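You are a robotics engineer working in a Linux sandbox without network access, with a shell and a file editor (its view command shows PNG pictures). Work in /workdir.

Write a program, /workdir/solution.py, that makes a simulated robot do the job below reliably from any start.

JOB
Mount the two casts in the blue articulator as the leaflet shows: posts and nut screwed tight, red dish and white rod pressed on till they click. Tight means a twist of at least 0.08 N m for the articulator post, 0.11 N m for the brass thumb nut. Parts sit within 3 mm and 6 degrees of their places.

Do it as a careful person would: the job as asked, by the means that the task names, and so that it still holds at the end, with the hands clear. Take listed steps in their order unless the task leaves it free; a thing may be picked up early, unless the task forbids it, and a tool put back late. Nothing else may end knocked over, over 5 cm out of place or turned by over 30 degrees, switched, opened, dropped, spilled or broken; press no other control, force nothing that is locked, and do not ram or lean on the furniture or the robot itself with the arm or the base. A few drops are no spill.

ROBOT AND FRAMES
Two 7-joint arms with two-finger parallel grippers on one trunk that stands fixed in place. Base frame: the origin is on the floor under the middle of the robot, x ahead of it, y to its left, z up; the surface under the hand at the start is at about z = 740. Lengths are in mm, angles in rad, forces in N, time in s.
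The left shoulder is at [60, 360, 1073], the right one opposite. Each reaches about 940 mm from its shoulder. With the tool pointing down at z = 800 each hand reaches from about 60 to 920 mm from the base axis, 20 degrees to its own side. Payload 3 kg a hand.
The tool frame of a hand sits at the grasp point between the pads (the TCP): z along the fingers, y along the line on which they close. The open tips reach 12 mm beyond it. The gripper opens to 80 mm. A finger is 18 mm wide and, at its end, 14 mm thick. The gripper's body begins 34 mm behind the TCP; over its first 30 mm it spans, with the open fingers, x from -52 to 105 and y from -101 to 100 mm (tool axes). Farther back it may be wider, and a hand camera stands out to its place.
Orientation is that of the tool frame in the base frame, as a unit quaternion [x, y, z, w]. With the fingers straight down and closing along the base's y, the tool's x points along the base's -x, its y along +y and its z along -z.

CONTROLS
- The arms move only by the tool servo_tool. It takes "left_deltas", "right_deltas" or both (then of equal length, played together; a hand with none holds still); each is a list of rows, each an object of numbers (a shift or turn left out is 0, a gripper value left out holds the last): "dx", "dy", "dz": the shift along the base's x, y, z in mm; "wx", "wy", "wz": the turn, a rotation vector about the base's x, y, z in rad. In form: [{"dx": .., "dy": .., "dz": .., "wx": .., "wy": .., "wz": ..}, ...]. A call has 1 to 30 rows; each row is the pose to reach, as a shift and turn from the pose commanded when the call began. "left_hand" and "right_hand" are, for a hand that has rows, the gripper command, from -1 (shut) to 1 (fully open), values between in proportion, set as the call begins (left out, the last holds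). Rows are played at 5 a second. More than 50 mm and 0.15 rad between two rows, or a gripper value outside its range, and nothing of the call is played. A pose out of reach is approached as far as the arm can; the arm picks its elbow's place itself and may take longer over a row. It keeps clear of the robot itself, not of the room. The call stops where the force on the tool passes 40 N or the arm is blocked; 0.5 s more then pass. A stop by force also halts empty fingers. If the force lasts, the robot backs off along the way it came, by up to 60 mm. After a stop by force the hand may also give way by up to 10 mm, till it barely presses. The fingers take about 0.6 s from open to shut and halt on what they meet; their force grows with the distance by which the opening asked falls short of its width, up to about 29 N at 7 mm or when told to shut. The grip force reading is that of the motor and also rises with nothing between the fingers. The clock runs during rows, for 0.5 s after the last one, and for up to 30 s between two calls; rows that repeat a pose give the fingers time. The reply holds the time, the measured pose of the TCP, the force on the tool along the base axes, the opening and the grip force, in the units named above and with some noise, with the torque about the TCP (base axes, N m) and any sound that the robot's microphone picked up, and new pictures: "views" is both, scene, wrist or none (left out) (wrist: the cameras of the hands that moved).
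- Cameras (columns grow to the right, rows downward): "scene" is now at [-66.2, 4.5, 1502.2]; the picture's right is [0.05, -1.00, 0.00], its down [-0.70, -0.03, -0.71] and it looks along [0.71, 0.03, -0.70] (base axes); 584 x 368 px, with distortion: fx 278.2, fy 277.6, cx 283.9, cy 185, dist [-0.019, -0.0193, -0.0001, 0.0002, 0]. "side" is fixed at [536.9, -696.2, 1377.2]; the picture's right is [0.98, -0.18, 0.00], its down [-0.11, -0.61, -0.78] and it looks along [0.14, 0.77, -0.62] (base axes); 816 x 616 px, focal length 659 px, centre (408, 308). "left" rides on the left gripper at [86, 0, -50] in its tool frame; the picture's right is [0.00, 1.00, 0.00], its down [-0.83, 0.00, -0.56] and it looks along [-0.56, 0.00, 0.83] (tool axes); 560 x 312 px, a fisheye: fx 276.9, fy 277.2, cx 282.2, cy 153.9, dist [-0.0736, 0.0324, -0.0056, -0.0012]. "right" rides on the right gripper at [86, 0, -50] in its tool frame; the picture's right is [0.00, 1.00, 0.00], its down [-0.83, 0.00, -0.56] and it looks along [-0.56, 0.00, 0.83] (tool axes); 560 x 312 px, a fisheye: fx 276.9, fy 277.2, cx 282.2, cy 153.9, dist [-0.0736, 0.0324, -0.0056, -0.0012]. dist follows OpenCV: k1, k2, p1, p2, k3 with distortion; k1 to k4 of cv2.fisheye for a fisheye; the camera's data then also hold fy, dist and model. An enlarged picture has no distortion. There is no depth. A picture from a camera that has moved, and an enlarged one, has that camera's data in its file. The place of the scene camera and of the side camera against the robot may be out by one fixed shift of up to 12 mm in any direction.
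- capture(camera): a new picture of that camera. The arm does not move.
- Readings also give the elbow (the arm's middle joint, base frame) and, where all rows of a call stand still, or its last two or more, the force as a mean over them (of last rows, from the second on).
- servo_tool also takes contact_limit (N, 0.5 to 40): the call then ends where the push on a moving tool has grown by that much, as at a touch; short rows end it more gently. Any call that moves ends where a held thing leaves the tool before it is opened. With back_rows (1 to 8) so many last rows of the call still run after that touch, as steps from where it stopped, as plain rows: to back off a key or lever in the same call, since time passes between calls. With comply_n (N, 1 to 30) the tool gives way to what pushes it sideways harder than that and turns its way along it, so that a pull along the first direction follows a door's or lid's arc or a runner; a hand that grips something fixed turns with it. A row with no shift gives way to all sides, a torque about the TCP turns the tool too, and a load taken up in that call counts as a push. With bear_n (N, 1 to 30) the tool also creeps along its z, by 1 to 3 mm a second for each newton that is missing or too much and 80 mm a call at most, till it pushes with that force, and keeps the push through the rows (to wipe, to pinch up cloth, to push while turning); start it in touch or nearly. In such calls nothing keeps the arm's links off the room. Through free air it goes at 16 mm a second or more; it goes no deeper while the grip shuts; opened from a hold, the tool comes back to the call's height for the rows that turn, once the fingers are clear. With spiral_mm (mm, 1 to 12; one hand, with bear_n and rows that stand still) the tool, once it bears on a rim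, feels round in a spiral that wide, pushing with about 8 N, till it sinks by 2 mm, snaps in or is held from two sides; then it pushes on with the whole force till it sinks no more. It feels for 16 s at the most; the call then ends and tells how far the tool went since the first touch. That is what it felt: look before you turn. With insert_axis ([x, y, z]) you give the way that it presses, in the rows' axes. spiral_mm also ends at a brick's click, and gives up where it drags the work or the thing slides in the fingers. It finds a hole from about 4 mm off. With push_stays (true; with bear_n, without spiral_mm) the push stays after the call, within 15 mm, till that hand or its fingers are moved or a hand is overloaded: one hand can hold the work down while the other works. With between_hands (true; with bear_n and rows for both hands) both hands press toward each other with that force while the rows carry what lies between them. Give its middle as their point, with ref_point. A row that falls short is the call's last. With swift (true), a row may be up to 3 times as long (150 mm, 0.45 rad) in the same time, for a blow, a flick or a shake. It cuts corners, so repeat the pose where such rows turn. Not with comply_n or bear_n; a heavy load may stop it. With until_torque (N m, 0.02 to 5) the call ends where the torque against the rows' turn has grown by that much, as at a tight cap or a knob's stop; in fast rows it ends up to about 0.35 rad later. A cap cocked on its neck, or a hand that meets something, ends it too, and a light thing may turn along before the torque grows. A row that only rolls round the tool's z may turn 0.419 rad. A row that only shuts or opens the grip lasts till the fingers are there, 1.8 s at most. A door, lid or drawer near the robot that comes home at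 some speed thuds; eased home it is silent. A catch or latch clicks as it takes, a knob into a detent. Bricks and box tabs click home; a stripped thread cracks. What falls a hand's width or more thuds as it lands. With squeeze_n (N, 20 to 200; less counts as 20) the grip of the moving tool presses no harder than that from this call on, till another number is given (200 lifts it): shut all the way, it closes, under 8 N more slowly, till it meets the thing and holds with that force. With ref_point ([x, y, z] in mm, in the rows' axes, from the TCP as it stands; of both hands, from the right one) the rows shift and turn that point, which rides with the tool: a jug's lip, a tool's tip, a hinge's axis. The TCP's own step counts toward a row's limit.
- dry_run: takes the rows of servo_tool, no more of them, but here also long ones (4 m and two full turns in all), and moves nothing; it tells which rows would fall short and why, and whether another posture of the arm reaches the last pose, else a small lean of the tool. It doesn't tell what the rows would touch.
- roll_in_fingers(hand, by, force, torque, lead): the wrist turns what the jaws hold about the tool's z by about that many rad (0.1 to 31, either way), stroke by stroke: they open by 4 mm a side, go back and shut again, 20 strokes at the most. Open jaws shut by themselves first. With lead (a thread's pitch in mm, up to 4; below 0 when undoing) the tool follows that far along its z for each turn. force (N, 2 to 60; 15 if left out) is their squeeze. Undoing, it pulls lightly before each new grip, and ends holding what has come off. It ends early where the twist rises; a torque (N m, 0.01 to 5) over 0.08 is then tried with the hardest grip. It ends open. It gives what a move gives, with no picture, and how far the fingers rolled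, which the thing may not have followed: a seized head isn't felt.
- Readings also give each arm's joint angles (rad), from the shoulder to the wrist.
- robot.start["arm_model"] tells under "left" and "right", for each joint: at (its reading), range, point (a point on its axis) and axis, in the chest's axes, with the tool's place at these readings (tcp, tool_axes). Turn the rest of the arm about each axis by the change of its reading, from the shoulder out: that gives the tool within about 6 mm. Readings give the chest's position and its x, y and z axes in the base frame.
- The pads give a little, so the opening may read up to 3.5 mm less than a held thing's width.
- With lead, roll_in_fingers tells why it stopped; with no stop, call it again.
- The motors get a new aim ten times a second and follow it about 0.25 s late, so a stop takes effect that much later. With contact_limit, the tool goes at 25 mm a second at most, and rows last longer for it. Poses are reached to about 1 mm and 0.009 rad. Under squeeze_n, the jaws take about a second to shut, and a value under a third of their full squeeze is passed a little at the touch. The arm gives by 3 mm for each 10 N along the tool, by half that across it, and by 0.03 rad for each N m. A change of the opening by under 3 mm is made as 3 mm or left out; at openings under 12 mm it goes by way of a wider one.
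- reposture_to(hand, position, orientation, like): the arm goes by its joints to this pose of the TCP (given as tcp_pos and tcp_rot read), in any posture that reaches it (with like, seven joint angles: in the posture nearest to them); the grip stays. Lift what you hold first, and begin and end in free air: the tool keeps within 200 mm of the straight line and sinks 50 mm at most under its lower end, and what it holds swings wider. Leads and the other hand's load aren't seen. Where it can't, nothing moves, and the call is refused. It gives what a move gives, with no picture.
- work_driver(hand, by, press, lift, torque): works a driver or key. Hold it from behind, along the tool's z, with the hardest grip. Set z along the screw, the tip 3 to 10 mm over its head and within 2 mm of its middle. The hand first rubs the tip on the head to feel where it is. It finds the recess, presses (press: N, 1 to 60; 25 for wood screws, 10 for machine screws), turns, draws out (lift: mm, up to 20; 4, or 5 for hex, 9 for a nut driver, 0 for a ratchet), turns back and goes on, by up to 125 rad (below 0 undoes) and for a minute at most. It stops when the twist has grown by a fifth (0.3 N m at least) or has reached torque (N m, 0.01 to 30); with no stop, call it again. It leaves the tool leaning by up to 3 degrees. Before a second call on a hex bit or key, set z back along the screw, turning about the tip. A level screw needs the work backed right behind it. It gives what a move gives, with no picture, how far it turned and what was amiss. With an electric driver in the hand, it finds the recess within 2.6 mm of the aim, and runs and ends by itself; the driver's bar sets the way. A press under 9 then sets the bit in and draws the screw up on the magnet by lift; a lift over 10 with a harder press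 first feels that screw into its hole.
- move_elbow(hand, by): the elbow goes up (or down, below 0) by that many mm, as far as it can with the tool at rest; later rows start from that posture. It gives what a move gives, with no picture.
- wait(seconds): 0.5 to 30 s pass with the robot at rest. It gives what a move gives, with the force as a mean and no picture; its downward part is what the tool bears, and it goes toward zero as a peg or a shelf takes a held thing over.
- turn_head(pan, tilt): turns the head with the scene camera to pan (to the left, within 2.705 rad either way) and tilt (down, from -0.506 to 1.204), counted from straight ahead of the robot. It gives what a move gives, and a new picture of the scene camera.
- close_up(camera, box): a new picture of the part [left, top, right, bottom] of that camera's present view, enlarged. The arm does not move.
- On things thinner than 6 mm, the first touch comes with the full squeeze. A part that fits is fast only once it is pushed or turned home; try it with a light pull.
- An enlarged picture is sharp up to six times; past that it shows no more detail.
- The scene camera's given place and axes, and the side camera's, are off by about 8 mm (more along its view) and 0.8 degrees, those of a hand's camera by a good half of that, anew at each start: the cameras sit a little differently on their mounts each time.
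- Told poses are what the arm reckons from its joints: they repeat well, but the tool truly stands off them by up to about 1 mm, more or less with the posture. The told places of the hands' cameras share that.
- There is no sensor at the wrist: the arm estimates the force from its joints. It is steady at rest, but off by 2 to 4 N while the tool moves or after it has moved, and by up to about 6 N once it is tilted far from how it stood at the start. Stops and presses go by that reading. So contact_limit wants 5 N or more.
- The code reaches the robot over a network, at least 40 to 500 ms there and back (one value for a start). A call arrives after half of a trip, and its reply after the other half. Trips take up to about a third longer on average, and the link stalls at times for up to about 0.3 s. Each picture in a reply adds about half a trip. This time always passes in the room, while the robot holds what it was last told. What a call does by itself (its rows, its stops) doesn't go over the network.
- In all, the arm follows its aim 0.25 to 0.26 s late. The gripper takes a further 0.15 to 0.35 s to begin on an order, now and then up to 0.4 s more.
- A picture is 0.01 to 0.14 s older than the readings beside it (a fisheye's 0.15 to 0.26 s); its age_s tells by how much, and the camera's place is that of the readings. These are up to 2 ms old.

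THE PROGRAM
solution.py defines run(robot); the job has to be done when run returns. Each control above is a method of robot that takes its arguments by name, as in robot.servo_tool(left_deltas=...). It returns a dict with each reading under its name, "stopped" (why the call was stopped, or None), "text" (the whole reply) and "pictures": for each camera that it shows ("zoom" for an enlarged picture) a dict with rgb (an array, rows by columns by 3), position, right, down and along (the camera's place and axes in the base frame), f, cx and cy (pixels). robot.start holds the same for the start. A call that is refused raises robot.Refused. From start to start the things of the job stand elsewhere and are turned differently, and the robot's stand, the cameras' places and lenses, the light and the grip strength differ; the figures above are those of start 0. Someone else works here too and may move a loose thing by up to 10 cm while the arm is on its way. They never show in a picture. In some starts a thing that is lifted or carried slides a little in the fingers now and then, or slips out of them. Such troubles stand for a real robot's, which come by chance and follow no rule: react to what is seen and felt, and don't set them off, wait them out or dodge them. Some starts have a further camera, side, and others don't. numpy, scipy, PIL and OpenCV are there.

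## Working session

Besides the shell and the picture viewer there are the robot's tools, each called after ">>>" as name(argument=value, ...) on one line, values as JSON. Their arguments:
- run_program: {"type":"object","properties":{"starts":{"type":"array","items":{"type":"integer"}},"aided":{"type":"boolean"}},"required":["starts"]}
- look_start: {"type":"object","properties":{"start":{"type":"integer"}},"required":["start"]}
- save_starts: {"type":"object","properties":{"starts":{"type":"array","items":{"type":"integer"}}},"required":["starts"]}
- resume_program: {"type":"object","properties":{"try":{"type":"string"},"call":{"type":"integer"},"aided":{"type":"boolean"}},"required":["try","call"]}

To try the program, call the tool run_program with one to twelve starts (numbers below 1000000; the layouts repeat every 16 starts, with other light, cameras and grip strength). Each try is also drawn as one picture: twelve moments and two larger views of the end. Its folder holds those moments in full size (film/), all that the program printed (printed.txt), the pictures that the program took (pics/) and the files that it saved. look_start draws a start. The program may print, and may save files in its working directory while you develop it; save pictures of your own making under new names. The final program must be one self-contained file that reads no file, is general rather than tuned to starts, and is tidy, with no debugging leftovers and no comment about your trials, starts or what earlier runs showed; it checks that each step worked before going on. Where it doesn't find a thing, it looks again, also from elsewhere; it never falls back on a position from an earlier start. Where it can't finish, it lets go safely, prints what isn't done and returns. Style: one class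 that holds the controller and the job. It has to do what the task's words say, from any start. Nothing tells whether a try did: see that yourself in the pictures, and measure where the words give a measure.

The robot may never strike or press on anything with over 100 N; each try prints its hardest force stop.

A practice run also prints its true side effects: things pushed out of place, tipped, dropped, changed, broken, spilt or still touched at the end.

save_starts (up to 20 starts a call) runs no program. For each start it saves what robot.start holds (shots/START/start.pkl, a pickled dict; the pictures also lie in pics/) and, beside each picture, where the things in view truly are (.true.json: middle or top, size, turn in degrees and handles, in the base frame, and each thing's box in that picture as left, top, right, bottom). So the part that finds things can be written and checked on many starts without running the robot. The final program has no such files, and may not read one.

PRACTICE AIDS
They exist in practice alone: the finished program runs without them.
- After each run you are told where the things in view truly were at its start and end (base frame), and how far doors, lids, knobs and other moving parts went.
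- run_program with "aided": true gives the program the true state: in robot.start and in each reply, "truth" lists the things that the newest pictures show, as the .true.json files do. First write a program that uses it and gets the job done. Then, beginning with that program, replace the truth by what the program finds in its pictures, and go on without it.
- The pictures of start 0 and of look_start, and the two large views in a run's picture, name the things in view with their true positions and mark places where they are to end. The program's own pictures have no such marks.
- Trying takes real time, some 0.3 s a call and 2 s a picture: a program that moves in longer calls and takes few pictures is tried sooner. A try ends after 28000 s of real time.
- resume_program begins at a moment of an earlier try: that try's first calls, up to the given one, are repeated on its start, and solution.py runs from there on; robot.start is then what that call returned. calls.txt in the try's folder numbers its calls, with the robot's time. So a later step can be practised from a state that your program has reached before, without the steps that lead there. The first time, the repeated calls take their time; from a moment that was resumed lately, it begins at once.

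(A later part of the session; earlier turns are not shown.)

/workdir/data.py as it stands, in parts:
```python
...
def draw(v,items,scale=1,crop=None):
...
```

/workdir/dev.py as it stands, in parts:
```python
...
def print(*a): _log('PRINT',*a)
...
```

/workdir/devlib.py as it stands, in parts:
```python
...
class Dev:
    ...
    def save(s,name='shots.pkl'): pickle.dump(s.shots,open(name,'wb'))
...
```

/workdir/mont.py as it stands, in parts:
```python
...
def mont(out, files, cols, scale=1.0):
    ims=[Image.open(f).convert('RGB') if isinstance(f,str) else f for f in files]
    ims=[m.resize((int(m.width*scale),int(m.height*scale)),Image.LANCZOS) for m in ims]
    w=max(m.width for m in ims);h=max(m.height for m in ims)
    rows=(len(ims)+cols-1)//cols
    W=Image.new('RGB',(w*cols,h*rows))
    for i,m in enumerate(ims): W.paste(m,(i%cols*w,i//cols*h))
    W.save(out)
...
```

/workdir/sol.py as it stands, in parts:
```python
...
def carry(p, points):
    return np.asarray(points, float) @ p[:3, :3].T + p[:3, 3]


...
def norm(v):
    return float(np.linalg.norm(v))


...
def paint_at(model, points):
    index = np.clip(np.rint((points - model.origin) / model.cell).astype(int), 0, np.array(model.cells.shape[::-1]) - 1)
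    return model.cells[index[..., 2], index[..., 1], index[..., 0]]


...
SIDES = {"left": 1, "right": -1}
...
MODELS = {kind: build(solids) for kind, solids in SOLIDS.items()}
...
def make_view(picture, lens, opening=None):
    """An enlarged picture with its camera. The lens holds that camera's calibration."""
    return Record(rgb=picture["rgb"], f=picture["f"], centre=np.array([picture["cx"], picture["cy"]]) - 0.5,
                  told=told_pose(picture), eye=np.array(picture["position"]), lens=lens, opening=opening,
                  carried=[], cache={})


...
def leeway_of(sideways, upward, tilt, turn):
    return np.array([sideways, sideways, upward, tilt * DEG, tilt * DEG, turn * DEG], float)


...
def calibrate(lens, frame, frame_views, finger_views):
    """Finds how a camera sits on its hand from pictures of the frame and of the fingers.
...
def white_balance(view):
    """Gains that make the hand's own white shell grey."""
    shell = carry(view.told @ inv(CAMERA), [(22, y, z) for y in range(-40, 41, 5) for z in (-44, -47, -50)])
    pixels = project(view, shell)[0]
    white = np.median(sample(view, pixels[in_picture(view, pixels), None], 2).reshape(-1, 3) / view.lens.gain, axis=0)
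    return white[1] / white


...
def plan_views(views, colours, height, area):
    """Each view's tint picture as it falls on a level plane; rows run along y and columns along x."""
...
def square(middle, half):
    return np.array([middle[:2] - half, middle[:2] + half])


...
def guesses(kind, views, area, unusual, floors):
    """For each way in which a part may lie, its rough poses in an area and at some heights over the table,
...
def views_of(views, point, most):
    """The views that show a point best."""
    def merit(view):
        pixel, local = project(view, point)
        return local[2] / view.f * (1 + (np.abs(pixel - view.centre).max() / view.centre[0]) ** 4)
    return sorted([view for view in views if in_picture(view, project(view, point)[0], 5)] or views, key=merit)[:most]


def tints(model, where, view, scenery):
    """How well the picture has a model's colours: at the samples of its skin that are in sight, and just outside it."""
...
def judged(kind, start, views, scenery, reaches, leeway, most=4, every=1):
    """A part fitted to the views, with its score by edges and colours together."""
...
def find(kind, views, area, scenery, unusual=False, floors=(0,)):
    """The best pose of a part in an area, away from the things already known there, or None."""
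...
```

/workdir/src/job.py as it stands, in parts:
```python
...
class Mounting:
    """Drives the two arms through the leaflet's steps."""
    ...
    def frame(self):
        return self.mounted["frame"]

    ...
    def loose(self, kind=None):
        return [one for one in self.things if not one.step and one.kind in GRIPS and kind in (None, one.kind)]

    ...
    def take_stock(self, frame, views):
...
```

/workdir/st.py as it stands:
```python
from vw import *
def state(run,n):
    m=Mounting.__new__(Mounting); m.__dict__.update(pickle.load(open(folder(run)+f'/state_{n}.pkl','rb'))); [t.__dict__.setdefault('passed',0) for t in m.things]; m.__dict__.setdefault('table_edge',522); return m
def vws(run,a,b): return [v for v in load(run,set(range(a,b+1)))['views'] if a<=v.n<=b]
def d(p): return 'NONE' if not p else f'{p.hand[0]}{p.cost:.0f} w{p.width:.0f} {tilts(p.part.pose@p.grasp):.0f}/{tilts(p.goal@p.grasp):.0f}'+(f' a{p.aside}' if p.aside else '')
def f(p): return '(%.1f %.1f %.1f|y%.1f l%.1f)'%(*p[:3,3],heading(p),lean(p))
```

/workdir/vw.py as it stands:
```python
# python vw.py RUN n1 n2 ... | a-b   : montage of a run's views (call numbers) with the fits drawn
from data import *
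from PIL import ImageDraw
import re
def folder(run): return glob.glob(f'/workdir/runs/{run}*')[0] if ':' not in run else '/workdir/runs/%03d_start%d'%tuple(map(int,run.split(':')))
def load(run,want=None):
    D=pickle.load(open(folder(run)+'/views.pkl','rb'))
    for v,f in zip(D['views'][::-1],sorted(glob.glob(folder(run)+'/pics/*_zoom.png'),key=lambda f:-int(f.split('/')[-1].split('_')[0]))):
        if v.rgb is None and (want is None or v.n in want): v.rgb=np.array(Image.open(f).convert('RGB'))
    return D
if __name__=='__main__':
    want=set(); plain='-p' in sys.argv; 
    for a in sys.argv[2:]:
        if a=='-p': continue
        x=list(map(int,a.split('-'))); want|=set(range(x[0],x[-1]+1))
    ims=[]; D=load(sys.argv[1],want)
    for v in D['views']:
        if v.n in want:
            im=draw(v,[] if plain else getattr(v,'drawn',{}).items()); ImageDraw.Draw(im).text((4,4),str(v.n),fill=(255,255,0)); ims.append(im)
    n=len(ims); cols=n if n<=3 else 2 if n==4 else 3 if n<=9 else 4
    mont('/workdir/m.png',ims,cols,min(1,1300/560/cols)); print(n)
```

>>> run_program(starts=[56,57,58,59,60,61,62,63])

```text
start 56: the program ran to its end; ended at 1294 s after 387 calls; force stops 0; side effects: none; picture: runs/023_start56/film.png
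truly, at the start (base frame, mm): blue articulator frame middle [733.0, 70.0, 755.0], turned -88.0 degrees; black mounting plate middle [652.0, 223.0, 754.0], turned -90.0 degrees; yellow lower cast middle [652.0, 310.0, 769.0], turned -90.0 degrees; purple bite record middle [649.0, 403.0, 753.0], turned -90.0 degrees; green upper cast middle [815.0, 407.0, 764.0], turned -90.0 degrees; orange mounting plate middle [750.0, 307.0, 765.0], turned -90.0 degrees; blue articulator bow middle [701.0, -210.0, 765.0], turned -90.0 degrees; guide pin middle [728.0, -103.0, 819.0], turned -90.0 degrees; articulator post middle [700.0, -55.0, 800.0], turned -90.0 degrees; articulator post middle [762.0, -55.0, 800.0], turned -90.0 degrees; red guide dish middle [750.0, 223.0, 754.0], turned -90.0 degrees; brass thumb nut middle [597.0, -38.0, 751.0], turned 82.0 degrees; white rest rod middle [681.0, -99.0, 755.0], turned -136.0 degrees; address label middle [659.0, -380.0, 815.0], turned -90.0 degrees; label feeder middle [691.0, -380.0, 777.0], turned -90.0 degrees; wooden parts board middle [700.0, -155.0, 765.0], turned -90.0 degrees
truly, at the end (base frame, mm): blue articulator frame middle [695.0, 70.0, 755.0], turned -88.0 degrees; black mounting plate middle [701.0, 70.0, 764.0], turned -88.0 degrees; yellow lower cast middle [699.0, 71.0, 787.0], turned -89.0 degrees; purple bite record middle [690.0, 71.0, 810.0], turned -90.0 degrees; green upper cast middle [698.0, 71.0, 833.0], turned -90.0 degrees; orange mounting plate middle [701.0, 70.0, 867.0], turned -90.0 degrees; blue articulator bow middle [696.0, 70.0, 868.0], turned -88.0 degrees; guide pin middle [627.0, 67.0, 839.0], turned -85.0 degrees; articulator post middle [763.0, 127.0, 810.0], turned -88.0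 degrees; articulator post middle [767.0, 17.0, 811.0], turned -86.0 degrees; red guide dish middle [627.0, 67.0, 764.0], turned -89.0 degrees; brass thumb nut middle [701.0, 70.0, 880.0], turned 44.0 degrees; white rest rod middle [749.0, 72.0, 895.0], turned 112.0 degrees; folded teal t-shirt middle [694.0, 582.0, 792.0], turned -90.0 degrees; address label middle [659.0, -380.0, 815.0], turned -90.0 degrees; folded teal t-shirt middle [695.0, 583.0, 771.0], turned -89.0 degrees
bite record: the bite record isn't where it was
The casts are mounted.

start 57: the program ran to its end; ended at 1304 s after 461 calls; force stops 0; side effects: none; picture: runs/023_start57/film.png
truly, at the start (base frame, mm): blue articulator frame middle [750.0, 30.0, 755.0], turned -90.0 degrees; black mounting plate middle [609.0, 171.0, 754.0], turned -16.0 degrees; yellow lower cast middle [652.0, 260.0, 769.0], turned -90.0 degrees; purple bite record middle [649.0, 353.0, 753.0], turned -90.0 degrees; green upper cast middle [761.0, 339.0, 769.0], turned -22.0 degrees; orange mounting plate middle [750.0, 257.0, 765.0], turned -90.0 degrees; blue articulator bow middle [700.0, -260.0, 765.0], turned -90.0 degrees; guide pin middle [728.0, -153.0, 819.0], turned -90.0 degrees; articulator post middle [700.0, -105.0, 800.0], turned -90.0 degrees; articulator post middle [762.0, -105.0, 800.0], turned -90.0 degrees; red guide dish middle [750.0, 173.0, 754.0], turned -90.0 degrees; brass thumb nut middle [619.0, -81.0, 755.0], turned 58.0 degrees; white rest rod middle [642.0, -150.0, 755.0], turned -80.0 degrees; address label middle [659.0, -430.0, 815.0], turned -90.0 degrees; wooden parts board middle [700.0, -205.0, 765.0], turned -90.0 degrees; label feeder middle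 [691.0, -430.0, 777.0], turned -90.0 degrees
truly, at the end (base frame, mm): blue articulator frame middle [653.0, 32.0, 755.0], turned -90.0 degrees; black mounting plate middle [659.0, 32.0, 764.0], turned -90.0 degrees; yellow lower cast middle [656.0, 32.0, 787.0], turned -92.0 degrees; purple bite record middle [647.0, 32.0, 810.0], turned -92.0 degrees; green upper cast middle [656.0, 32.0, 833.0], turned -93.0 degrees; orange mounting plate middle [658.0, 32.0, 867.0], turned -92.0 degrees; blue articulator bow middle [653.0, 32.0, 868.0], turned -91.0 degrees; guide pin middle [728.0, -153.0, 819.0], turned -90.0 degrees; articulator post middle [723.0, 86.0, 811.0], turned -89.0 degrees; articulator post middle [723.0, -24.0, 810.0], turned -60.0 degrees; red guide dish middle [585.0, 32.0, 765.0], turned -91.0 degrees; brass thumb nut middle [658.0, 32.0, 880.0], turned -30.0 degrees; white rest rod middle [642.0, -150.0, 755.0], turned -80.0 degrees; address label middle [659.0, -430.0, 815.0], turned -90.0 degrees; folded teal t-shirt middle [694.0, 532.0, 792.0], turned -90.0 degrees; folded teal t-shirt middle [695.0, 533.0, 771.0], turned -89.0 degrees
white rod: found no way to take it
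white rod: the rod isn't where it was
white rod: the rod isn't where it was
white rod: the rod isn't where it was
white rod: the rod isn't where it was
white rod: found no way to take it
white rod: the rod isn't where it was
white rod: found no way to take it
white rod: the rod isn't where it was
white rod: the rod isn't where it was
white rod: the rod isn't where it was
white rod: the rod isn't where it was
Not done: white rod, guide pin.

start 58: the program ran to its end; ended at 1147 s after 384 calls; force stops 0; side effects: none; picture: runs/023_start58/film.png
truly, at the start (base frame, mm): blue articulator frame middle [750.0, 80.0, 755.0], turned -90.0 degrees; black mounting plate middle [652.0, 223.0, 754.0], turned -90.0 degrees; yellow lower cast middle [652.0, 310.0, 769.0], turned -90.0 degrees; purple bite record middle [649.0, 403.0, 753.0], turned -90.0 degrees; green upper cast middle [736.0, 399.0, 769.0], turned 67.0 degrees; orange mounting plate middle [750.0, 307.0, 765.0], turned -90.0 degrees; blue articulator bow middle [693.0, -212.0, 760.0], turned 177.0 degrees; guide pin middle [728.0, -104.0, 819.0], turned -90.0 degrees; articulator post middle [700.0, -55.0, 800.0], turned -90.0 degrees; articulator post middle [762.0, -55.0, 800.0], turned -90.0 degrees; red guide dish middle [750.0, 223.0, 754.0], turned -90.0 degrees; brass thumb nut middle [625.0, -30.0, 755.0], turned 140.0 degrees; white rest rod middle [632.0, -94.0, 755.0], turned -62.0 degrees; address label middle [659.0, -380.0, 815.0], turned -90.0 degrees; wooden parts board middle [700.0, -155.0, 765.0], turned -90.0 degrees; label feeder middle [691.0, -380.0, 777.0], turned -90.0 degrees
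truly, at the end (base frame, mm): blue articulator frame middle [662.0, 81.0, 755.0], turned -90.0 degrees; black mounting plate middle [668.0, 81.0, 764.0], turned -90.0 degrees; yellow lower cast middle [665.0, 81.0, 787.0], turned -90.0 degrees; purple bite record middle [657.0, 81.0, 810.0], turned -91.0 degrees; green upper cast middle [665.0, 81.0, 833.0], turned -92.0 degrees; orange mounting plate middle [667.0, 80.0, 867.0], turned -93.0 degrees; blue articulator bow middle [662.0, 80.0, 868.0], turned -91.0 degrees; guide pin middle [594.0, 81.0, 839.0], turned -92.0 degrees; articulator post middle [733.0, 135.0, 810.0], turned -91.0 degrees; articulator post middle [732.0, 25.0, 811.0], turned -88.0 degrees; red guide dish middle [594.0, 81.0, 764.0], turned -91.0 degrees; brass thumb nut middle [667.0, 80.0, 880.0], turned 55.0 degrees; white rest rod middle [716.0, 80.0, 895.0], turned 85.0 degrees; folded teal t-shirt middle [694.0, 582.0, 792.0], turned -90.0 degrees; address label middle [659.0, -380.0, 815.0], turned -90.0 degrees; folded teal t-shirt middle [695.0, 583.0, 771.0], turned -89.0 degrees
The casts are mounted.

start 59: the program ran to its end; ended at 1135 s after 373 calls; force stops 0; side effects: none; picture: runs/023_start59/film.png
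truly, at the start (base frame, mm): blue articulator frame middle [750.0, 130.0, 755.0], turned -90.0 degrees; black mounting plate middle [675.0, 270.0, 754.0], turned -92.0 degrees; yellow lower cast middle [678.0, 357.0, 769.0], turned -92.0 degrees; purple bite record middle [663.0, 453.0, 753.0], turned 99.0 degrees; green upper cast middle [782.0, 446.0, 769.0], turned -92.0 degrees; orange mounting plate middle [776.0, 350.0, 765.0], turned -92.0 degrees; blue articulator bow middle [700.0, -160.0, 765.0], turned -90.0 degrees; guide pin middle [728.0, -53.0, 819.0], turned -90.0 degrees; articulator post middle [700.0, -5.0, 800.0], turned -90.0 degrees; articulator post middle [762.0, -5.0, 800.0], turned -90.0 degrees; red guide dish middle [773.0, 266.0, 754.0], turned -92.0 degrees; brass thumb nut middle [650.0, 4.0, 755.0], turned 103.0 degrees; white rest rod middle [645.0, -70.0, 770.0], turned -90.0 degrees; address label middle [659.0, -330.0, 815.0], turned -90.0 degrees; label feeder middle [691.0, -330.0, 777.0], turned -90.0 degrees; wooden parts board middle [700.0, -105.0, 765.0], turned -90.0 degrees
truly, at the end (base frame, mm): blue articulator frame middle [690.0, 133.0, 755.0], turned -90.0 degrees; black mounting plate middle [696.0, 133.0, 764.0], turned -90.0 degrees; yellow lower cast middle [693.0, 134.0, 787.0], turned -90.0 degrees; purple bite record middle [685.0, 134.0, 810.0], turned -91.0 degrees; green upper cast middle [693.0, 133.0, 833.0], turned -92.0 degrees; orange mounting plate middle [696.0, 133.0, 867.0], turned -92.0 degrees; blue articulator bow middle [690.0, 133.0, 868.0], turned -90.0 degrees; guide pin middle [622.0, 133.0, 839.0], turned -95.0 degrees; articulator post middle [760.0, 188.0, 810.0], turned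 -29.0 degrees; articulator post middle [760.0, 78.0, 811.0], turned -88.0 degrees; red guide dish middle [622.0, 133.0, 764.0], turned -92.0 degrees; brass thumb nut middle [696.0, 133.0, 880.0], turned 133.0 degrees; white rest rod middle [744.0, 133.0, 895.0], turned -93.0 degrees; folded teal t-shirt middle [694.0, 632.0, 792.0], turned -90.0 degrees; folded teal t-shirt middle [695.0, 633.0, 771.0], turned -89.0 degrees; address label middle [659.0, -330.0, 815.0], turned -90.0 degrees
The casts are mounted.

start 60: the program ran to its end; ended at 1277 s after 384 calls; force stops 0; side effects: none; picture: runs/023_start60/film.png
truly, at the start (base frame, mm): blue articulator frame middle [740.0, 22.0, 755.0], turned -86.0 degrees; black mounting plate middle [652.0, 173.0, 754.0], turned -90.0 degrees; yellow lower cast middle [652.0, 260.0, 769.0], turned -90.0 degrees; purple bite record middle [650.0, 367.0, 753.0], turned -7.0 degrees; green upper cast middle [752.0, 353.0, 769.0], turned -90.0 degrees; orange mounting plate middle [750.0, 257.0, 765.0], turned -90.0 degrees; blue articulator bow middle [701.0, -260.0, 765.0], turned -90.0 degrees; guide pin middle [728.0, -153.0, 819.0], turned -90.0 degrees; articulator post middle [700.0, -105.0, 800.0], turned -90.0 degrees; articulator post middle [762.0, -105.0, 800.0], turned -90.0 degrees; red guide dish middle [816.0, 370.0, 746.0], turned -15.0 degrees; brass thumb nut middle [598.0, -81.0, 752.0], turned -72.0 degrees; white rest rod middle [645.0, -170.0, 770.0], turned -90.0 degrees; address label middle [659.0, -430.0, 815.0], turned -90.0 degrees; label feeder middle [691.0, -430.0, 777.0], turned -90.0 degrees; wooden parts board middle [700.0, -205.0, 765.0], turned -90.0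 degrees
truly, at the end (base frame, mm): blue articulator frame middle [692.0, 22.0, 755.0], turned -88.0 degrees; black mounting plate middle [698.0, 22.0, 764.0], turned -88.0 degrees; yellow lower cast middle [695.0, 22.0, 787.0], turned -88.0 degrees; purple bite record middle [687.0, 22.0, 810.0], turned -89.0 degrees; green upper cast middle [695.0, 22.0, 833.0], turned -90.0 degrees; orange mounting plate middle [698.0, 22.0, 867.0], turned -89.0 degrees; blue articulator bow middle [693.0, 22.0, 868.0], turned -87.0 degrees; guide pin middle [624.0, 19.0, 839.0], turned -85.0 degrees; articulator post middle [759.0, 80.0, 811.0], turned -85.0 degrees; articulator post middle [764.0, -30.0, 811.0], turned 8.0 degrees; red guide dish middle [624.0, 19.0, 764.0], turned -13.0 degrees; brass thumb nut middle [698.0, 22.0, 880.0], turned -91.0 degrees; white rest rod middle [746.0, 24.0, 895.0], turned -86.0 degrees; address label middle [659.0, -430.0, 815.0], turned -90.0 degrees; folded teal t-shirt middle [694.0, 532.0, 792.0], turned -90.0 degrees; folded teal t-shirt middle [695.0, 533.0, 771.0], turned -89.0 degrees
The casts are mounted.

start 61: the program ran to its end; ended at 1311 s after 438 calls; force stops 0; side effects: none; picture: runs/023_start61/film.png
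truly, at the start (base frame, mm): blue articulator frame middle [710.0, 21.0, 755.0], turned -89.0 degrees; black mounting plate middle [652.0, 173.0, 754.0], turned -90.0 degrees; yellow lower cast middle [652.0, 260.0, 769.0], turned -90.0 degrees; purple bite record middle [608.0, 350.0, 753.0], turned 148.0 degrees; green upper cast middle [778.0, 342.0, 769.0], turned -96.0 degrees; orange mounting plate middle [750.0, 257.0, 765.0], turned -90.0 degrees; blue articulator bow middle [660.0, -266.0, 765.0], turned -176.0 degrees; guide pin middle [728.0, -154.0, 819.0], turned -90.0 degrees; articulator post middle [700.0, -105.0, 800.0], turned -90.0 degrees; articulator post middle [762.0, -105.0, 800.0], turned -90.0 degrees; red guide dish middle [750.0, 173.0, 754.0], turned -90.0 degrees; brass thumb nut middle [640.0, -105.0, 755.0], turned -90.0 degrees; white rest rod middle [633.0, -149.0, 755.0], turned 68.0 degrees; address label middle [659.0, -430.0, 815.0], turned -90.0 degrees; label feeder middle [691.0, -430.0, 777.0], turned -90.0 degrees; grey cast board middle [700.0, 265.0, 744.0], turned -90.0 degrees
truly, at the end (base frame, mm): blue articulator frame middle [634.0, 22.0, 755.0], turned -89.0 degrees; black mounting plate middle [640.0, 22.0, 764.0], turned -90.0 degrees; yellow lower cast middle [637.0, 22.0, 787.0], turned -90.0 degrees; purple bite record middle [629.0, 22.0, 810.0], turned -91.0 degrees; green upper cast middle [638.0, 22.0, 833.0], turned -92.0 degrees; orange mounting plate middle [640.0, 22.0, 867.0], turned -91.0 degrees; blue articulator bow middle [635.0, 22.0, 868.0], turned -89.0 degrees; guide pin middle [566.0, 21.0, 839.0], turned -94.0 degrees; articulator post middle [704.0, 78.0, 810.0], turned -58.0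 degrees; articulator post middle [705.0, -32.0, 811.0], turned -115.0 degrees; red guide dish middle [566.0, 21.0, 764.0], turned -89.0 degrees; brass thumb nut middle [640.0, 22.0, 880.0], turned -115.0 degrees; white rest rod middle [688.0, 22.0, 895.0], turned 82.0 degrees; address label middle [659.0, -430.0, 815.0], turned -90.0 degrees; folded teal t-shirt middle [694.0, 532.0, 792.0], turned -90.0 degrees; folded teal t-shirt middle [695.0, 533.0, 771.0], turned -89.0 degrees
nut: the nut slipped out of the fingers
white rod: a part had to be moved first
The casts are mounted.

start 62: the program ran to its end; ended at 2044 s after 643 calls; force stops 1, the hardest at 52 N; side effects: none; picture: runs/023_start62/film.png
truly, at the start (base frame, mm): blue articulator frame middle [742.0, 27.0, 755.0], turned -91.0 degrees; black mounting plate middle [652.0, 173.0, 754.0], turned -90.0 degrees; yellow lower cast middle [652.0, 260.0, 769.0], turned -90.0 degrees; purple bite record middle [649.0, 353.0, 753.0], turned -90.0 degrees; green upper cast middle [719.0, 356.0, 769.0], turned 79.0 degrees; orange mounting plate middle [750.0, 257.0, 765.0], turned -90.0 degrees; blue articulator bow middle [700.0, -260.0, 765.0], turned -90.0 degrees; guide pin middle [728.0, -153.0, 819.0], turned -90.0 degrees; articulator post middle [700.0, -105.0, 800.0], turned -90.0 degrees; articulator post middle [762.0, -105.0, 800.0], turned -90.0 degrees; red guide dish middle [801.0, 338.0, 753.0], turned -72.0 degrees; brass thumb nut middle [613.0, -84.0, 755.0], turned -90.0 degrees; white rest rod middle [669.0, -147.0, 755.0], turned -4.0 degrees; address label middle [659.0, -430.0, 815.0], turned -90.0 degrees; grey cast board middle [700.0, 265.0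, 744.0], turned -90.0 degrees; wooden parts board middle [700.0, -205.0, 765.0], turned -90.0 degrees
truly, at the end (base frame, mm): blue articulator frame middle [622.0, 35.0, 755.0], turned -129.0 degrees; black mounting plate middle [627.0, 31.0, 764.0], turned -129.0 degrees; yellow lower cast middle [625.0, 33.0, 787.0], turned -129.0 degrees; purple bite record middle [619.0, 39.0, 810.0], turned -130.0 degrees; green upper cast middle [625.0, 33.0, 833.0], turned -131.0 degrees; orange mounting plate middle [627.0, 31.0, 867.0], turned -131.0 degrees; blue articulator bow middle [623.0, 34.0, 868.0], turned -129.0 degrees; guide pin middle [570.0, 77.0, 839.0], turned -71.0 degrees; articulator post middle [642.0, -52.0, 811.0], turned 100.0 degrees; articulator post middle [711.0, 33.0, 810.0], turned -94.0 degrees; red guide dish middle [569.0, 77.0, 764.0], turned -146.0 degrees; brass thumb nut middle [627.0, 31.0, 880.0], turned -110.0 degrees; white rest rod middle [665.0, 0.0, 895.0], turned 110.0 degrees; address label middle [659.0, -431.0, 815.0], turned -90.0 degrees; folded teal t-shirt middle [694.0, 532.0, 792.0], turned -90.0 degrees; folded teal t-shirt middle [695.0, 533.0, 771.0], turned -89.0 degrees
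left post: the post slid in the fingers
left post: the right arm didn't get there (stopped in row 11 (right hand): the force on the tool passed its limit at 52 N (the readings are from after the stop); the commanded pose is now the measured one)
left post: the frame has moved
left post: the nut has been moved
left post: the post has been moved
left post: the rod has been moved
left post: the post has been moved
left post: the post slipped out of the fingers
left post: the guide pin has been moved
red dish: the dish isn't where it was
red dish: the fingers didn't get hold of the dish
red dish: the fingers didn't get hold of the dish
red dish: the fingers didn't get hold of the dish
red dish: the fingers didn't get hold of the dish
orange plate: the orange plate slid in the fingers
The casts are mounted.

start 63: the program ran to its end; ended at 1215 s after 408 calls; force stops 0; side effects: none; picture: runs/023_start63/film.png
truly, at the start (base frame, mm): blue articulator frame middle [750.0, 80.0, 755.0], turned -90.0 degrees; black mounting plate middle [639.0, 217.0, 754.0], turned -88.0 degrees; yellow lower cast middle [637.0, 304.0, 769.0], turned -88.0 degrees; purple bite record middle [608.0, 387.0, 753.0], turned 149.0 degrees; green upper cast middle [736.0, 387.0, 769.0], turned -158.0 degrees; orange mounting plate middle [734.0, 303.0, 765.0], turned -88.0 degrees; blue articulator bow middle [700.0, -210.0, 765.0], turned -90.0 degrees; guide pin middle [728.0, -103.0, 819.0], turned -90.0 degrees; articulator post middle [700.0, -55.0, 800.0], turned -90.0 degrees; articulator post middle [762.0, -55.0, 800.0], turned -90.0 degrees; red guide dish middle [737.0, 219.0, 754.0], turned -88.0 degrees; brass thumb nut middle [656.0, -39.0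, 755.0], turned -138.0 degrees; white rest rod middle [672.0, -104.0, 755.0], turned 113.0 degrees; grey cast board middle [684.0, 310.0, 744.0], turned -88.0 degrees; address label middle [659.0, -380.0, 815.0], turned -90.0 degrees; wooden parts board middle [700.0, -155.0, 765.0], turned -90.0 degrees
truly, at the end (base frame, mm): blue articulator frame middle [651.0, 81.0, 755.0], turned -90.0 degrees; black mounting plate middle [657.0, 81.0, 764.0], turned -90.0 degrees; yellow lower cast middle [654.0, 82.0, 787.0], turned -91.0 degrees; purple bite record middle [646.0, 82.0, 810.0], turned -92.0 degrees; green upper cast middle [653.0, 81.0, 833.0], turned -92.0 degrees; orange mounting plate middle [656.0, 81.0, 867.0], turned -92.0 degrees; blue articulator bow middle [651.0, 81.0, 868.0], turned -90.0 degrees; guide pin middle [583.0, 81.0, 839.0], turned -94.0 degrees; articulator post middle [721.0, 136.0, 811.0], turned -87.0 degrees; articulator post middle [721.0, 26.0, 811.0], turned -85.0 degrees; red guide dish middle [583.0, 81.0, 764.0], turned -89.0 degrees; brass thumb nut middle [656.0, 81.0, 880.0], turned -170.0 degrees; white rest rod middle [704.0, 80.0, 895.0], turned 101.0 degrees; folded teal t-shirt middle [694.0, 582.0, 792.0], turned -90.0 degrees; address label middle [659.0, -380.0, 815.0], turned -90.0 degrees; folded teal t-shirt middle [695.0, 583.0, 771.0], turned -89.0 degrees
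white rod: a part had to be moved first
The casts are mounted.
```

```bash
cd /workdir && ls runs/023_start57 && ls runs/023_start57/pics | wc -l && ls runs/023_start57/pics | grep png | tail -75 | head -30 | tr '\n' ' ' && sed -n 325,365p runs/023_start57/calls.txt | tr '\n' ';' && cat runs/023_start57/pics/$(ls runs/023_start57/pics | grep json | tail -1)
```

```text
calls.txt
film
film.png
pics
printed.txt
solution.py
358
356_zoom.png 369_zoom.png 371_zoom.png 373_zoom.png 375_zoom.png 377_zoom.png 378_zoom.png 380_zoom.png 382_zoom.png 384_zoom.png 385_zoom.png 388_zoom.png 390_zoom.png 392_zoom.png 394_zoom.png 396_zoom.png 398_zoom.png 399_zoom.png 401_zoom.png 403_zoom.png 405_zoom.png 407_zoom.png 409_zoom.png 411_zoom.png 412_zoom.png 414_zoom.png 416_zoom.png 418_zoom.png 420_zoom.png 422_zoom.png 325 990.6 s close_up;326 994.9 s servo_tool;327 995.0 s close_up;328 997.5 s servo_tool;329 997.6 s close_up;330 1000.4 s servo_tool;331 1000.5 s close_up;332 1005.0 s servo_tool;333 1005.1 s close_up;334 1005.2 s close_up;335 1031.4 s servo_tool;336 1031.5 s close_up;337 1035.3 s servo_tool;338 1035.5 s close_up;339 1040.0 s servo_tool;340 1040.1 s close_up;341 1040.3 s close_up;342 1044.7 s servo_tool;343 1044.8 s close_up;344 1047.5 s servo_tool;345 1047.6 s close_up;346 1049.6 s servo_tool;347 1049.7 s close_up;348 1053.5 s servo_tool;349 1053.6 s close_up;350 1057.1 s servo_tool;351 1057.2 s close_up;352 1059.1 s servo_tool;353 1059.2 s close_up;354 1059.4 s close_up;355 1063.3 s servo_tool;356 1063.4 s close_up;357 1066.1 s servo_tool;358 1066.2 s close_up;359 1070.0 s servo_tool;360 1070.1 s close_up;361 1073.9 s servo_tool;362 1074.2 s close_up;363 1077.9 s servo_tool;364 1078.0 s close_up;365 1082.5 s servo_tool;{"position": [666.5, 32.9, 980.7], "right": [-0.0006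, 1.0, 0.0031], "down": [0.4326, -0.0026, 0.9016], "along": [0.9016, 0.0019, -0.4326], "f": 459.3, "cx": 279.1, "cy": 411.1, "age_s": 0.195}
```

```bash
cd /workdir && sed -n 47,95p runs/023_start62/calls.txt | tr '\n' ';'; cat mont.py; cat data.py | head -40
```

```text
47 79.0 s close_up;48 103.9 s servo_tool;49 108.2 s servo_tool;50 108.6 s close_up;51 109.2 s close_up;52 115.8 s servo_tool;53 116.2 s close_up;54 118.8 s servo_tool;55 123.1 s servo_tool;56 124.3 s servo_tool;57 125.8 s servo_tool;58 131.6 s servo_tool;59 132.9 s servo_tool;60 135.2 s servo_tool;61 137.7 s servo_tool;62 138.3 s close_up;63 143.2 s servo_tool;64 143.6 s close_up;65 148.5 s servo_tool;66 152.7 s servo_tool;67 153.1 s close_up;68 157.9 s servo_tool;69 158.2 s close_up;70 160.4 s servo_tool;71 160.8 s close_up;72 161.4 s close_up;73 167.9 s servo_tool;74 168.3 s close_up;75 170.7 s servo_tool;76 174.8 s servo_tool;77 176.1 s servo_tool;78 177.8 s servo_tool;79 179.9 s servo_tool;80 183.6 s servo_tool;81 185.9 s servo_tool;82 188.0 s servo_tool;83 188.4 s close_up;84 192.6 s servo_tool;85 194.5 s servo_tool;86 196.5 s reposture_to;87 203.9 s servo_tool;88 204.3 s close_up;89 207.1 s servo_tool;90 208.4 s servo_tool;91 209.7 s servo_tool;92 211.0 s servo_tool;93 216.5 s servo_tool;94 216.9 s close_up;95 221.6 s servo_tool;import sys
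from PIL import Image
def mont(out, files, cols, scale=1.0):
    ims=[Image.open(f).convert('RGB') if isinstance(f,str) else f for f in files]
    ims=[m.resize((int(m.width*scale),int(m.height*scale)),Image.LANCZOS) for m in ims]
    w=max(m.width for m in ims);h=max(m.height for m in ims)
    rows=(len(ims)+cols-1)//cols
    W=Image.new('RGB',(w*cols,h*rows))
    for i,m in enumerate(ims): W.paste(m,(i%cols*w,i//cols*h))
    W.save(out)
if __name__=='__main__':
    mont(sys.argv[1],sys.argv[4:],int(sys.argv[2]),float(sys.argv[3]))
import pickle,glob,sys,time
from sol import *
from mont import mont
from PIL import Image
STARTS=[0,1,2,4,5,7,8,10,12,13,14,15]
NAMES={'blue articulator frame':'frame','black mounting plate':'black plate','yellow lower cast':'lower cast','purple bite record':'bite record','green upper cast':'upper cast','orange mounting plate':'orange plate','blue articulator bow':'bow','guide pin':'guide pin','articulator post':'post','red guide dish':'dish','brass thumb nut':'nut','white rest rod':'rod'}
def views(s,run='011'): return pickle.load(open(f'/workdir/runs/{run}_start{s}/views.pkl','rb'))
def truths(T):
    out=[]
    for t in T:
        if t['name'] in NAMES:
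            k=NAMES[t['name']]; m=MODELS[k]; c=(m.low+m.high)/2
            if k=='frame': c=np.array([0,0,15.])
            out.append((k,pose(t['centre'])@spin(t['yaw']+90)@pose(-c),t))
    return out
def draw(v,items,scale=1,crop=None):
    im=cv2.resize(v.rgb,None,fx=scale,fy=scale,interpolation=cv2.INTER_CUBIC)
    for k,T in items:
        m=MODELS[k]; idx,o=visible_edges(m,carry(inv(T),eye_pose(v)[:3,3]))[:2]
        u,_=project(v,carry(T,m.place[idx]))
        for p,q in zip(u,o):
            if abs(p).max()<2000: cv2.circle(im,tuple(np.rint(((p+.5)*scale-.5)*16).astype(int)),10,(255,0,255) if q else (0,255,0),-1,cv2.LINE_AA,4)
    if crop is not None:
        c=project(v,crop[0])[0]*scale; r=crop[1]*scale; im=cv2.getRectSubPix(im,(int(2*r),int(2*r)),tuple(map(float,c)))
    return Image.fromarray(im)
def calibrated(s):
    V=views(s); cal=pickle.load(open('/workdir/cal.pkl','rb'))
    for h in SIDES:
        L=V[h]['finger'][0].lens; L.mount,L.gain,_=cal[s,h]
    V['all']=[v for h in SIDES for v in V[h]['survey']+V[h]['frame']]
    for v in V['all']+[V['scene']]: v.carried=[]
    return V
```

```bash
cd /workdir && cat > pm.py <<'E'
# python pm.py RUN START n.. : montage of plain-run pictures by call number (file number = call number - off)
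import sys,glob,json
from PIL import Image,ImageDraw
from mont import mont
d='/workdir/runs/%03d_start%s'%(int(sys.argv[1]),sys.argv[2])
calls=[int(l.split()[0]) for l in open(d+'/calls.txt') if 'close_up' in l]
files=sorted(glob.glob(d+'/pics/*_zoom.png'),key=lambda f:int(f.split('/')[-1].split('_')[0]))
F=dict(zip(calls,files)); ims=[]
for a in sys.argv[3:]:
    x=list(map(int,a.split('-')))
    for n in range(x[0],x[-1]+1):
        if n in F:
            im=Image.open(F[n]).convert('RGB'); ImageDraw.Draw(im).text((4,4),str(n),fill=(255,255,0)); ims.append(im); print(n,json.load(open(F[n][:-3]+'json'))['position'],end=' ')
n=len(ims); cols=n if n<=3 else 2 if n==4 else 3 if n<=9 else 4
mont('/workdir/m.png',ims,cols,min(1,1200/560/cols))
E
python pm.py 23 57 329-346
```

```text
329 [733.4, 116.5, 941.1] 331 [805.6, 279.9, 986.5] 333 [684.1, -53.9, 985.6] 334 [684.1, -53.9, 985.6] 336 [717.0, 37.9, 944.5] 338 [801.6, 277.0, 990.2] 340 [680.1, -56.0, 989.0] 341 [680.0, -56.1, 989.1] 343 [720.6, 37.9, 955.2] 345 [772.3, 178.3, 954.8] 
```

View /workdir/m.png

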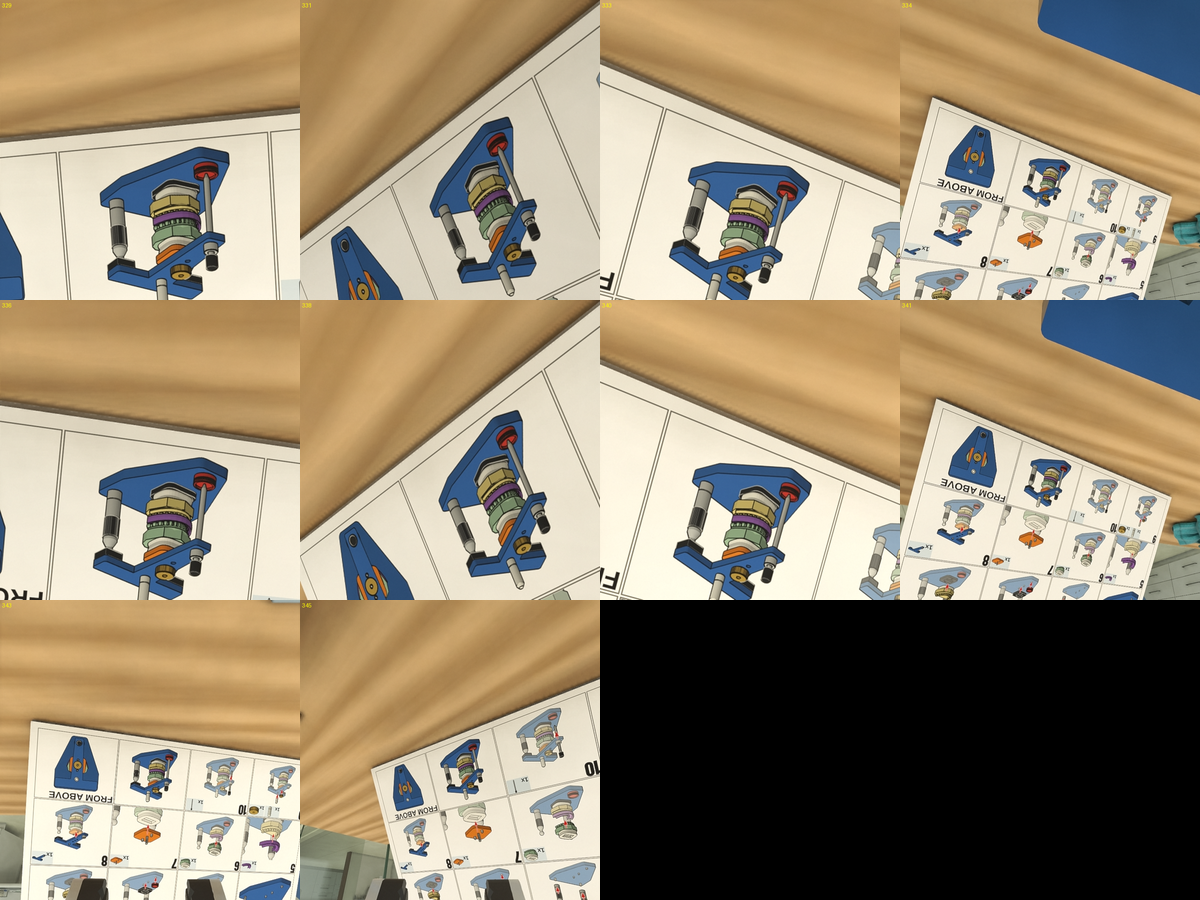

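```bash
cd /workdir && cat > plain.py <<'E'
from st import *
import json
def rebuild(run):
    d=folder(run)
    calls=[int(l.split()[0]) for l in open(d+'/calls.txt') if 'close_up' in l]
    files=sorted(glob.glob(d+'/pics/*_zoom.png'),key=lambda f:int(f.split('/')[-1].split('_')[0]))
    F=dict(zip(calls,files)); m=Mounting.__new__(Mounting); m.load=None; m.mounted={}; m.fast=set(); m.clutter=np.zeros((0,3))
    m.lenses={h:Record(mount=np.eye(4),gain=np.ones(3)) for h in SIDES}
    def V(n,h,w=80):
        p=json.load(open(F[n][:-3]+'json')); p['rgb']=np.array(Image.open(F[n]).convert('RGB')); v=make_view(p,m.lenses[h],w); v.n=n; return v
    views=[]; where=None
    for i,h in enumerate(SIDES):
        c=calls[1+10*i:11+10*i]; fg=[V(c[0],h,30),V(c[1],h)]; m.lenses[h].gain=white_balance(fg[-1])
        above=[V(n,h) for n in c[2:6]]; around=[V(n,h) for n in c[6:]]
        fo=find('frame',above,square(np.array([760,30]),220),[])
        where,sc=calibrate(m.lenses[h],fo.pose,around+above[2:],fg); views+=above+around[:2]
    m.take_stock(where,views)
    return m,views,V
E
cat > t40.py <<'E'
from plain import *
m,views,V=rebuild('23:57'); rod=m.loose('rod')[0]; print(f(rod.pose),f(m.frame.pose))
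sc=[(MODELS[t.kind],t.pose) for t in m.things[:12]]; M=MODELS['rod']
def show(name,p,vs):
    r=judged('rod',p,vs,sc,(3,2,1.5),leeway_of(2,2,2,2)); vv=views_of(vs,carry(p,M.middle),4)
    io=[np.concatenate([np.zeros(5),*e]).mean() for e in zip(*(tints(M,r.pose,v,sc) for v in vv))]
    print(name,'%.2f/%.2f'%(r.edges,r.score),f(r.pose),'in/out',np.round(io,2),[v.n for v in vv]); return vv,r
show('false',rod.pose,views)
t=find('rod',views,square(np.array([642,-150]),40),sc); vv,r=show('true',t.pose,views)
mont('m.png',[draw(v,[],2,(carry(r.pose,M.middle),70)) for v in vv],4,1)
for run in ('22:48','22:49','22:50','22:51','22:52','22:53','22:54','22:55','21:24','21:26','21:45','21:46'):
    k=state(run,47); W=vws(run,0,47); W=W[2:8]+W[12:18]; sc=[(MODELS[t.kind],t.pose) for t in k.things[:12]]; show(run,k.loose('rod')[0].pose,W)
E
python t40.py
```

```text
(939.2 20.8 761.0|y-101.5 l107.7) (750.3 29.9 740.0|y0.1 l0.0)
false 0.41/0.31 (939.2 20.6 761.1|y-101.6 l107.7) in/out [0.92 0.36] [20, 41, 43, 22]
true 0.82/0.71 (664.1 -146.6 755.4|y-172.3 l90.5) in/out [0.75 0.01] [39, 35, 37]
22:48 0.60/0.56 (685.7 -129.0 754.3|y29.5 l90.5) in/out [0.87 0.01] [35, 37, 39, 18]
22:49 0.81/0.75 (697.8 -61.0 755.5|y-35.6 l89.8) in/out [0.87 0.  ] [39, 37, 35]
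22:50 0.58/0.51 (645.7 -220.2 748.9|y0.2 l0.4) in/out [0.78 0.01] [37, 35, 39]
22:51 0.79/0.74 (700.0 -85.1 754.1|y101.8 l89.4) in/out [0.9  0.01] [37, 35, 39]
22:52 0.75/0.70 (681.8 -233.3 755.3|y35.6 l90.1) in/out [0.87 0.01] [37, 35, 39, 18]
22:53 0.72/0.69 (672.6 -226.3 754.4|y-116.4 l88.3) in/out [0.93 0.01] [37, 35, 39, 18]
22:54 0.67/0.64 (698.6 -104.5 754.2|y-49.5 l89.3) in/out [0.92 0.01] [37, 35, 39, 18]
22:55 0.82/0.80 (754.5 -203.3 755.0|y12.1 l90.0) in/out [0.95 0.01] [37, 35, 39]
21:24 0.70/0.66 (696.3 -113.8 755.6|y-45.2 l89.4) in/out [0.91 0.  ] [37, 35, 39, 18]
21:26 0.83/0.75 (650.6 -83.7 754.8|y28.2 l90.2) in/out [0.83 0.01] [39, 35, 37]
21:45 0.73/0.69 (613.3 -142.0 755.0|y158.1 l89.0) in/out [0.88 0.  ] [37, 35, 39, 18]
21:46 0.67/0.60 (671.9 -124.8 753.3|y86.0 l89.9) in/out [0.82 0.01] [35, 37, 39, 18]
```

View /workdir/m.png

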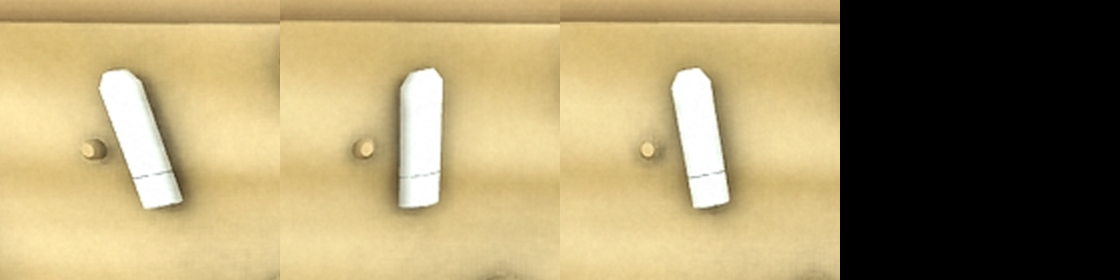

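```bash
cd /workdir && cat > t41.py <<'E'
from plain import *
m,views,V=rebuild('23:57'); M=MODELS['rod']; area=m.area+[(20,80),(-60,-80)]
print([l.gain.round(2) for l in m.lenses.values()])
for g in guesses('rod',views,area,False,(0,)):
    P=np.array([carry(p,M.middle)[:2] for p in g]); d=np.linalg.norm(P-(642,-150),axis=1)
    print(len(g),'true ranks',np.flatnonzero(d<15),'x>900:',(P[:,0]>900).sum(),P[:8].round().tolist())
cols=tuple(np.unique(paint_at(M,M.tinted)))
t,c=np.moveaxis(plan_views(views,cols,756,area).sum(0),-1,0); im=(np.clip(t/np.maximum(c,1.2),0,1)*255).astype(np.uint8)
Image.fromarray(np.rot90(im[::-1])).resize((1040,440)).save('m.png')
E
python t41.py
```

```text
[array([0.99, 1.  , 1.1 ]), array([1.04, 1.  , 1.05])]
20 true ranks [17] x>900: 14 [[940.0, 116.0], [940.0, 86.0], [940.0, -114.0], [940.0, -28.0], [940.0, 12.0], [942.0, 140.0], [900.0, -92.0], [926.0, 38.0]]
40 true ranks [26 27] x>900: 32 [[938.0, 27.0], [938.0, 27.0], [927.0, -102.0], [940.0, 51.0], [940.0, 51.0], [936.0, 3.0], [934.0, 3.0], [916.0, -85.0]]
```

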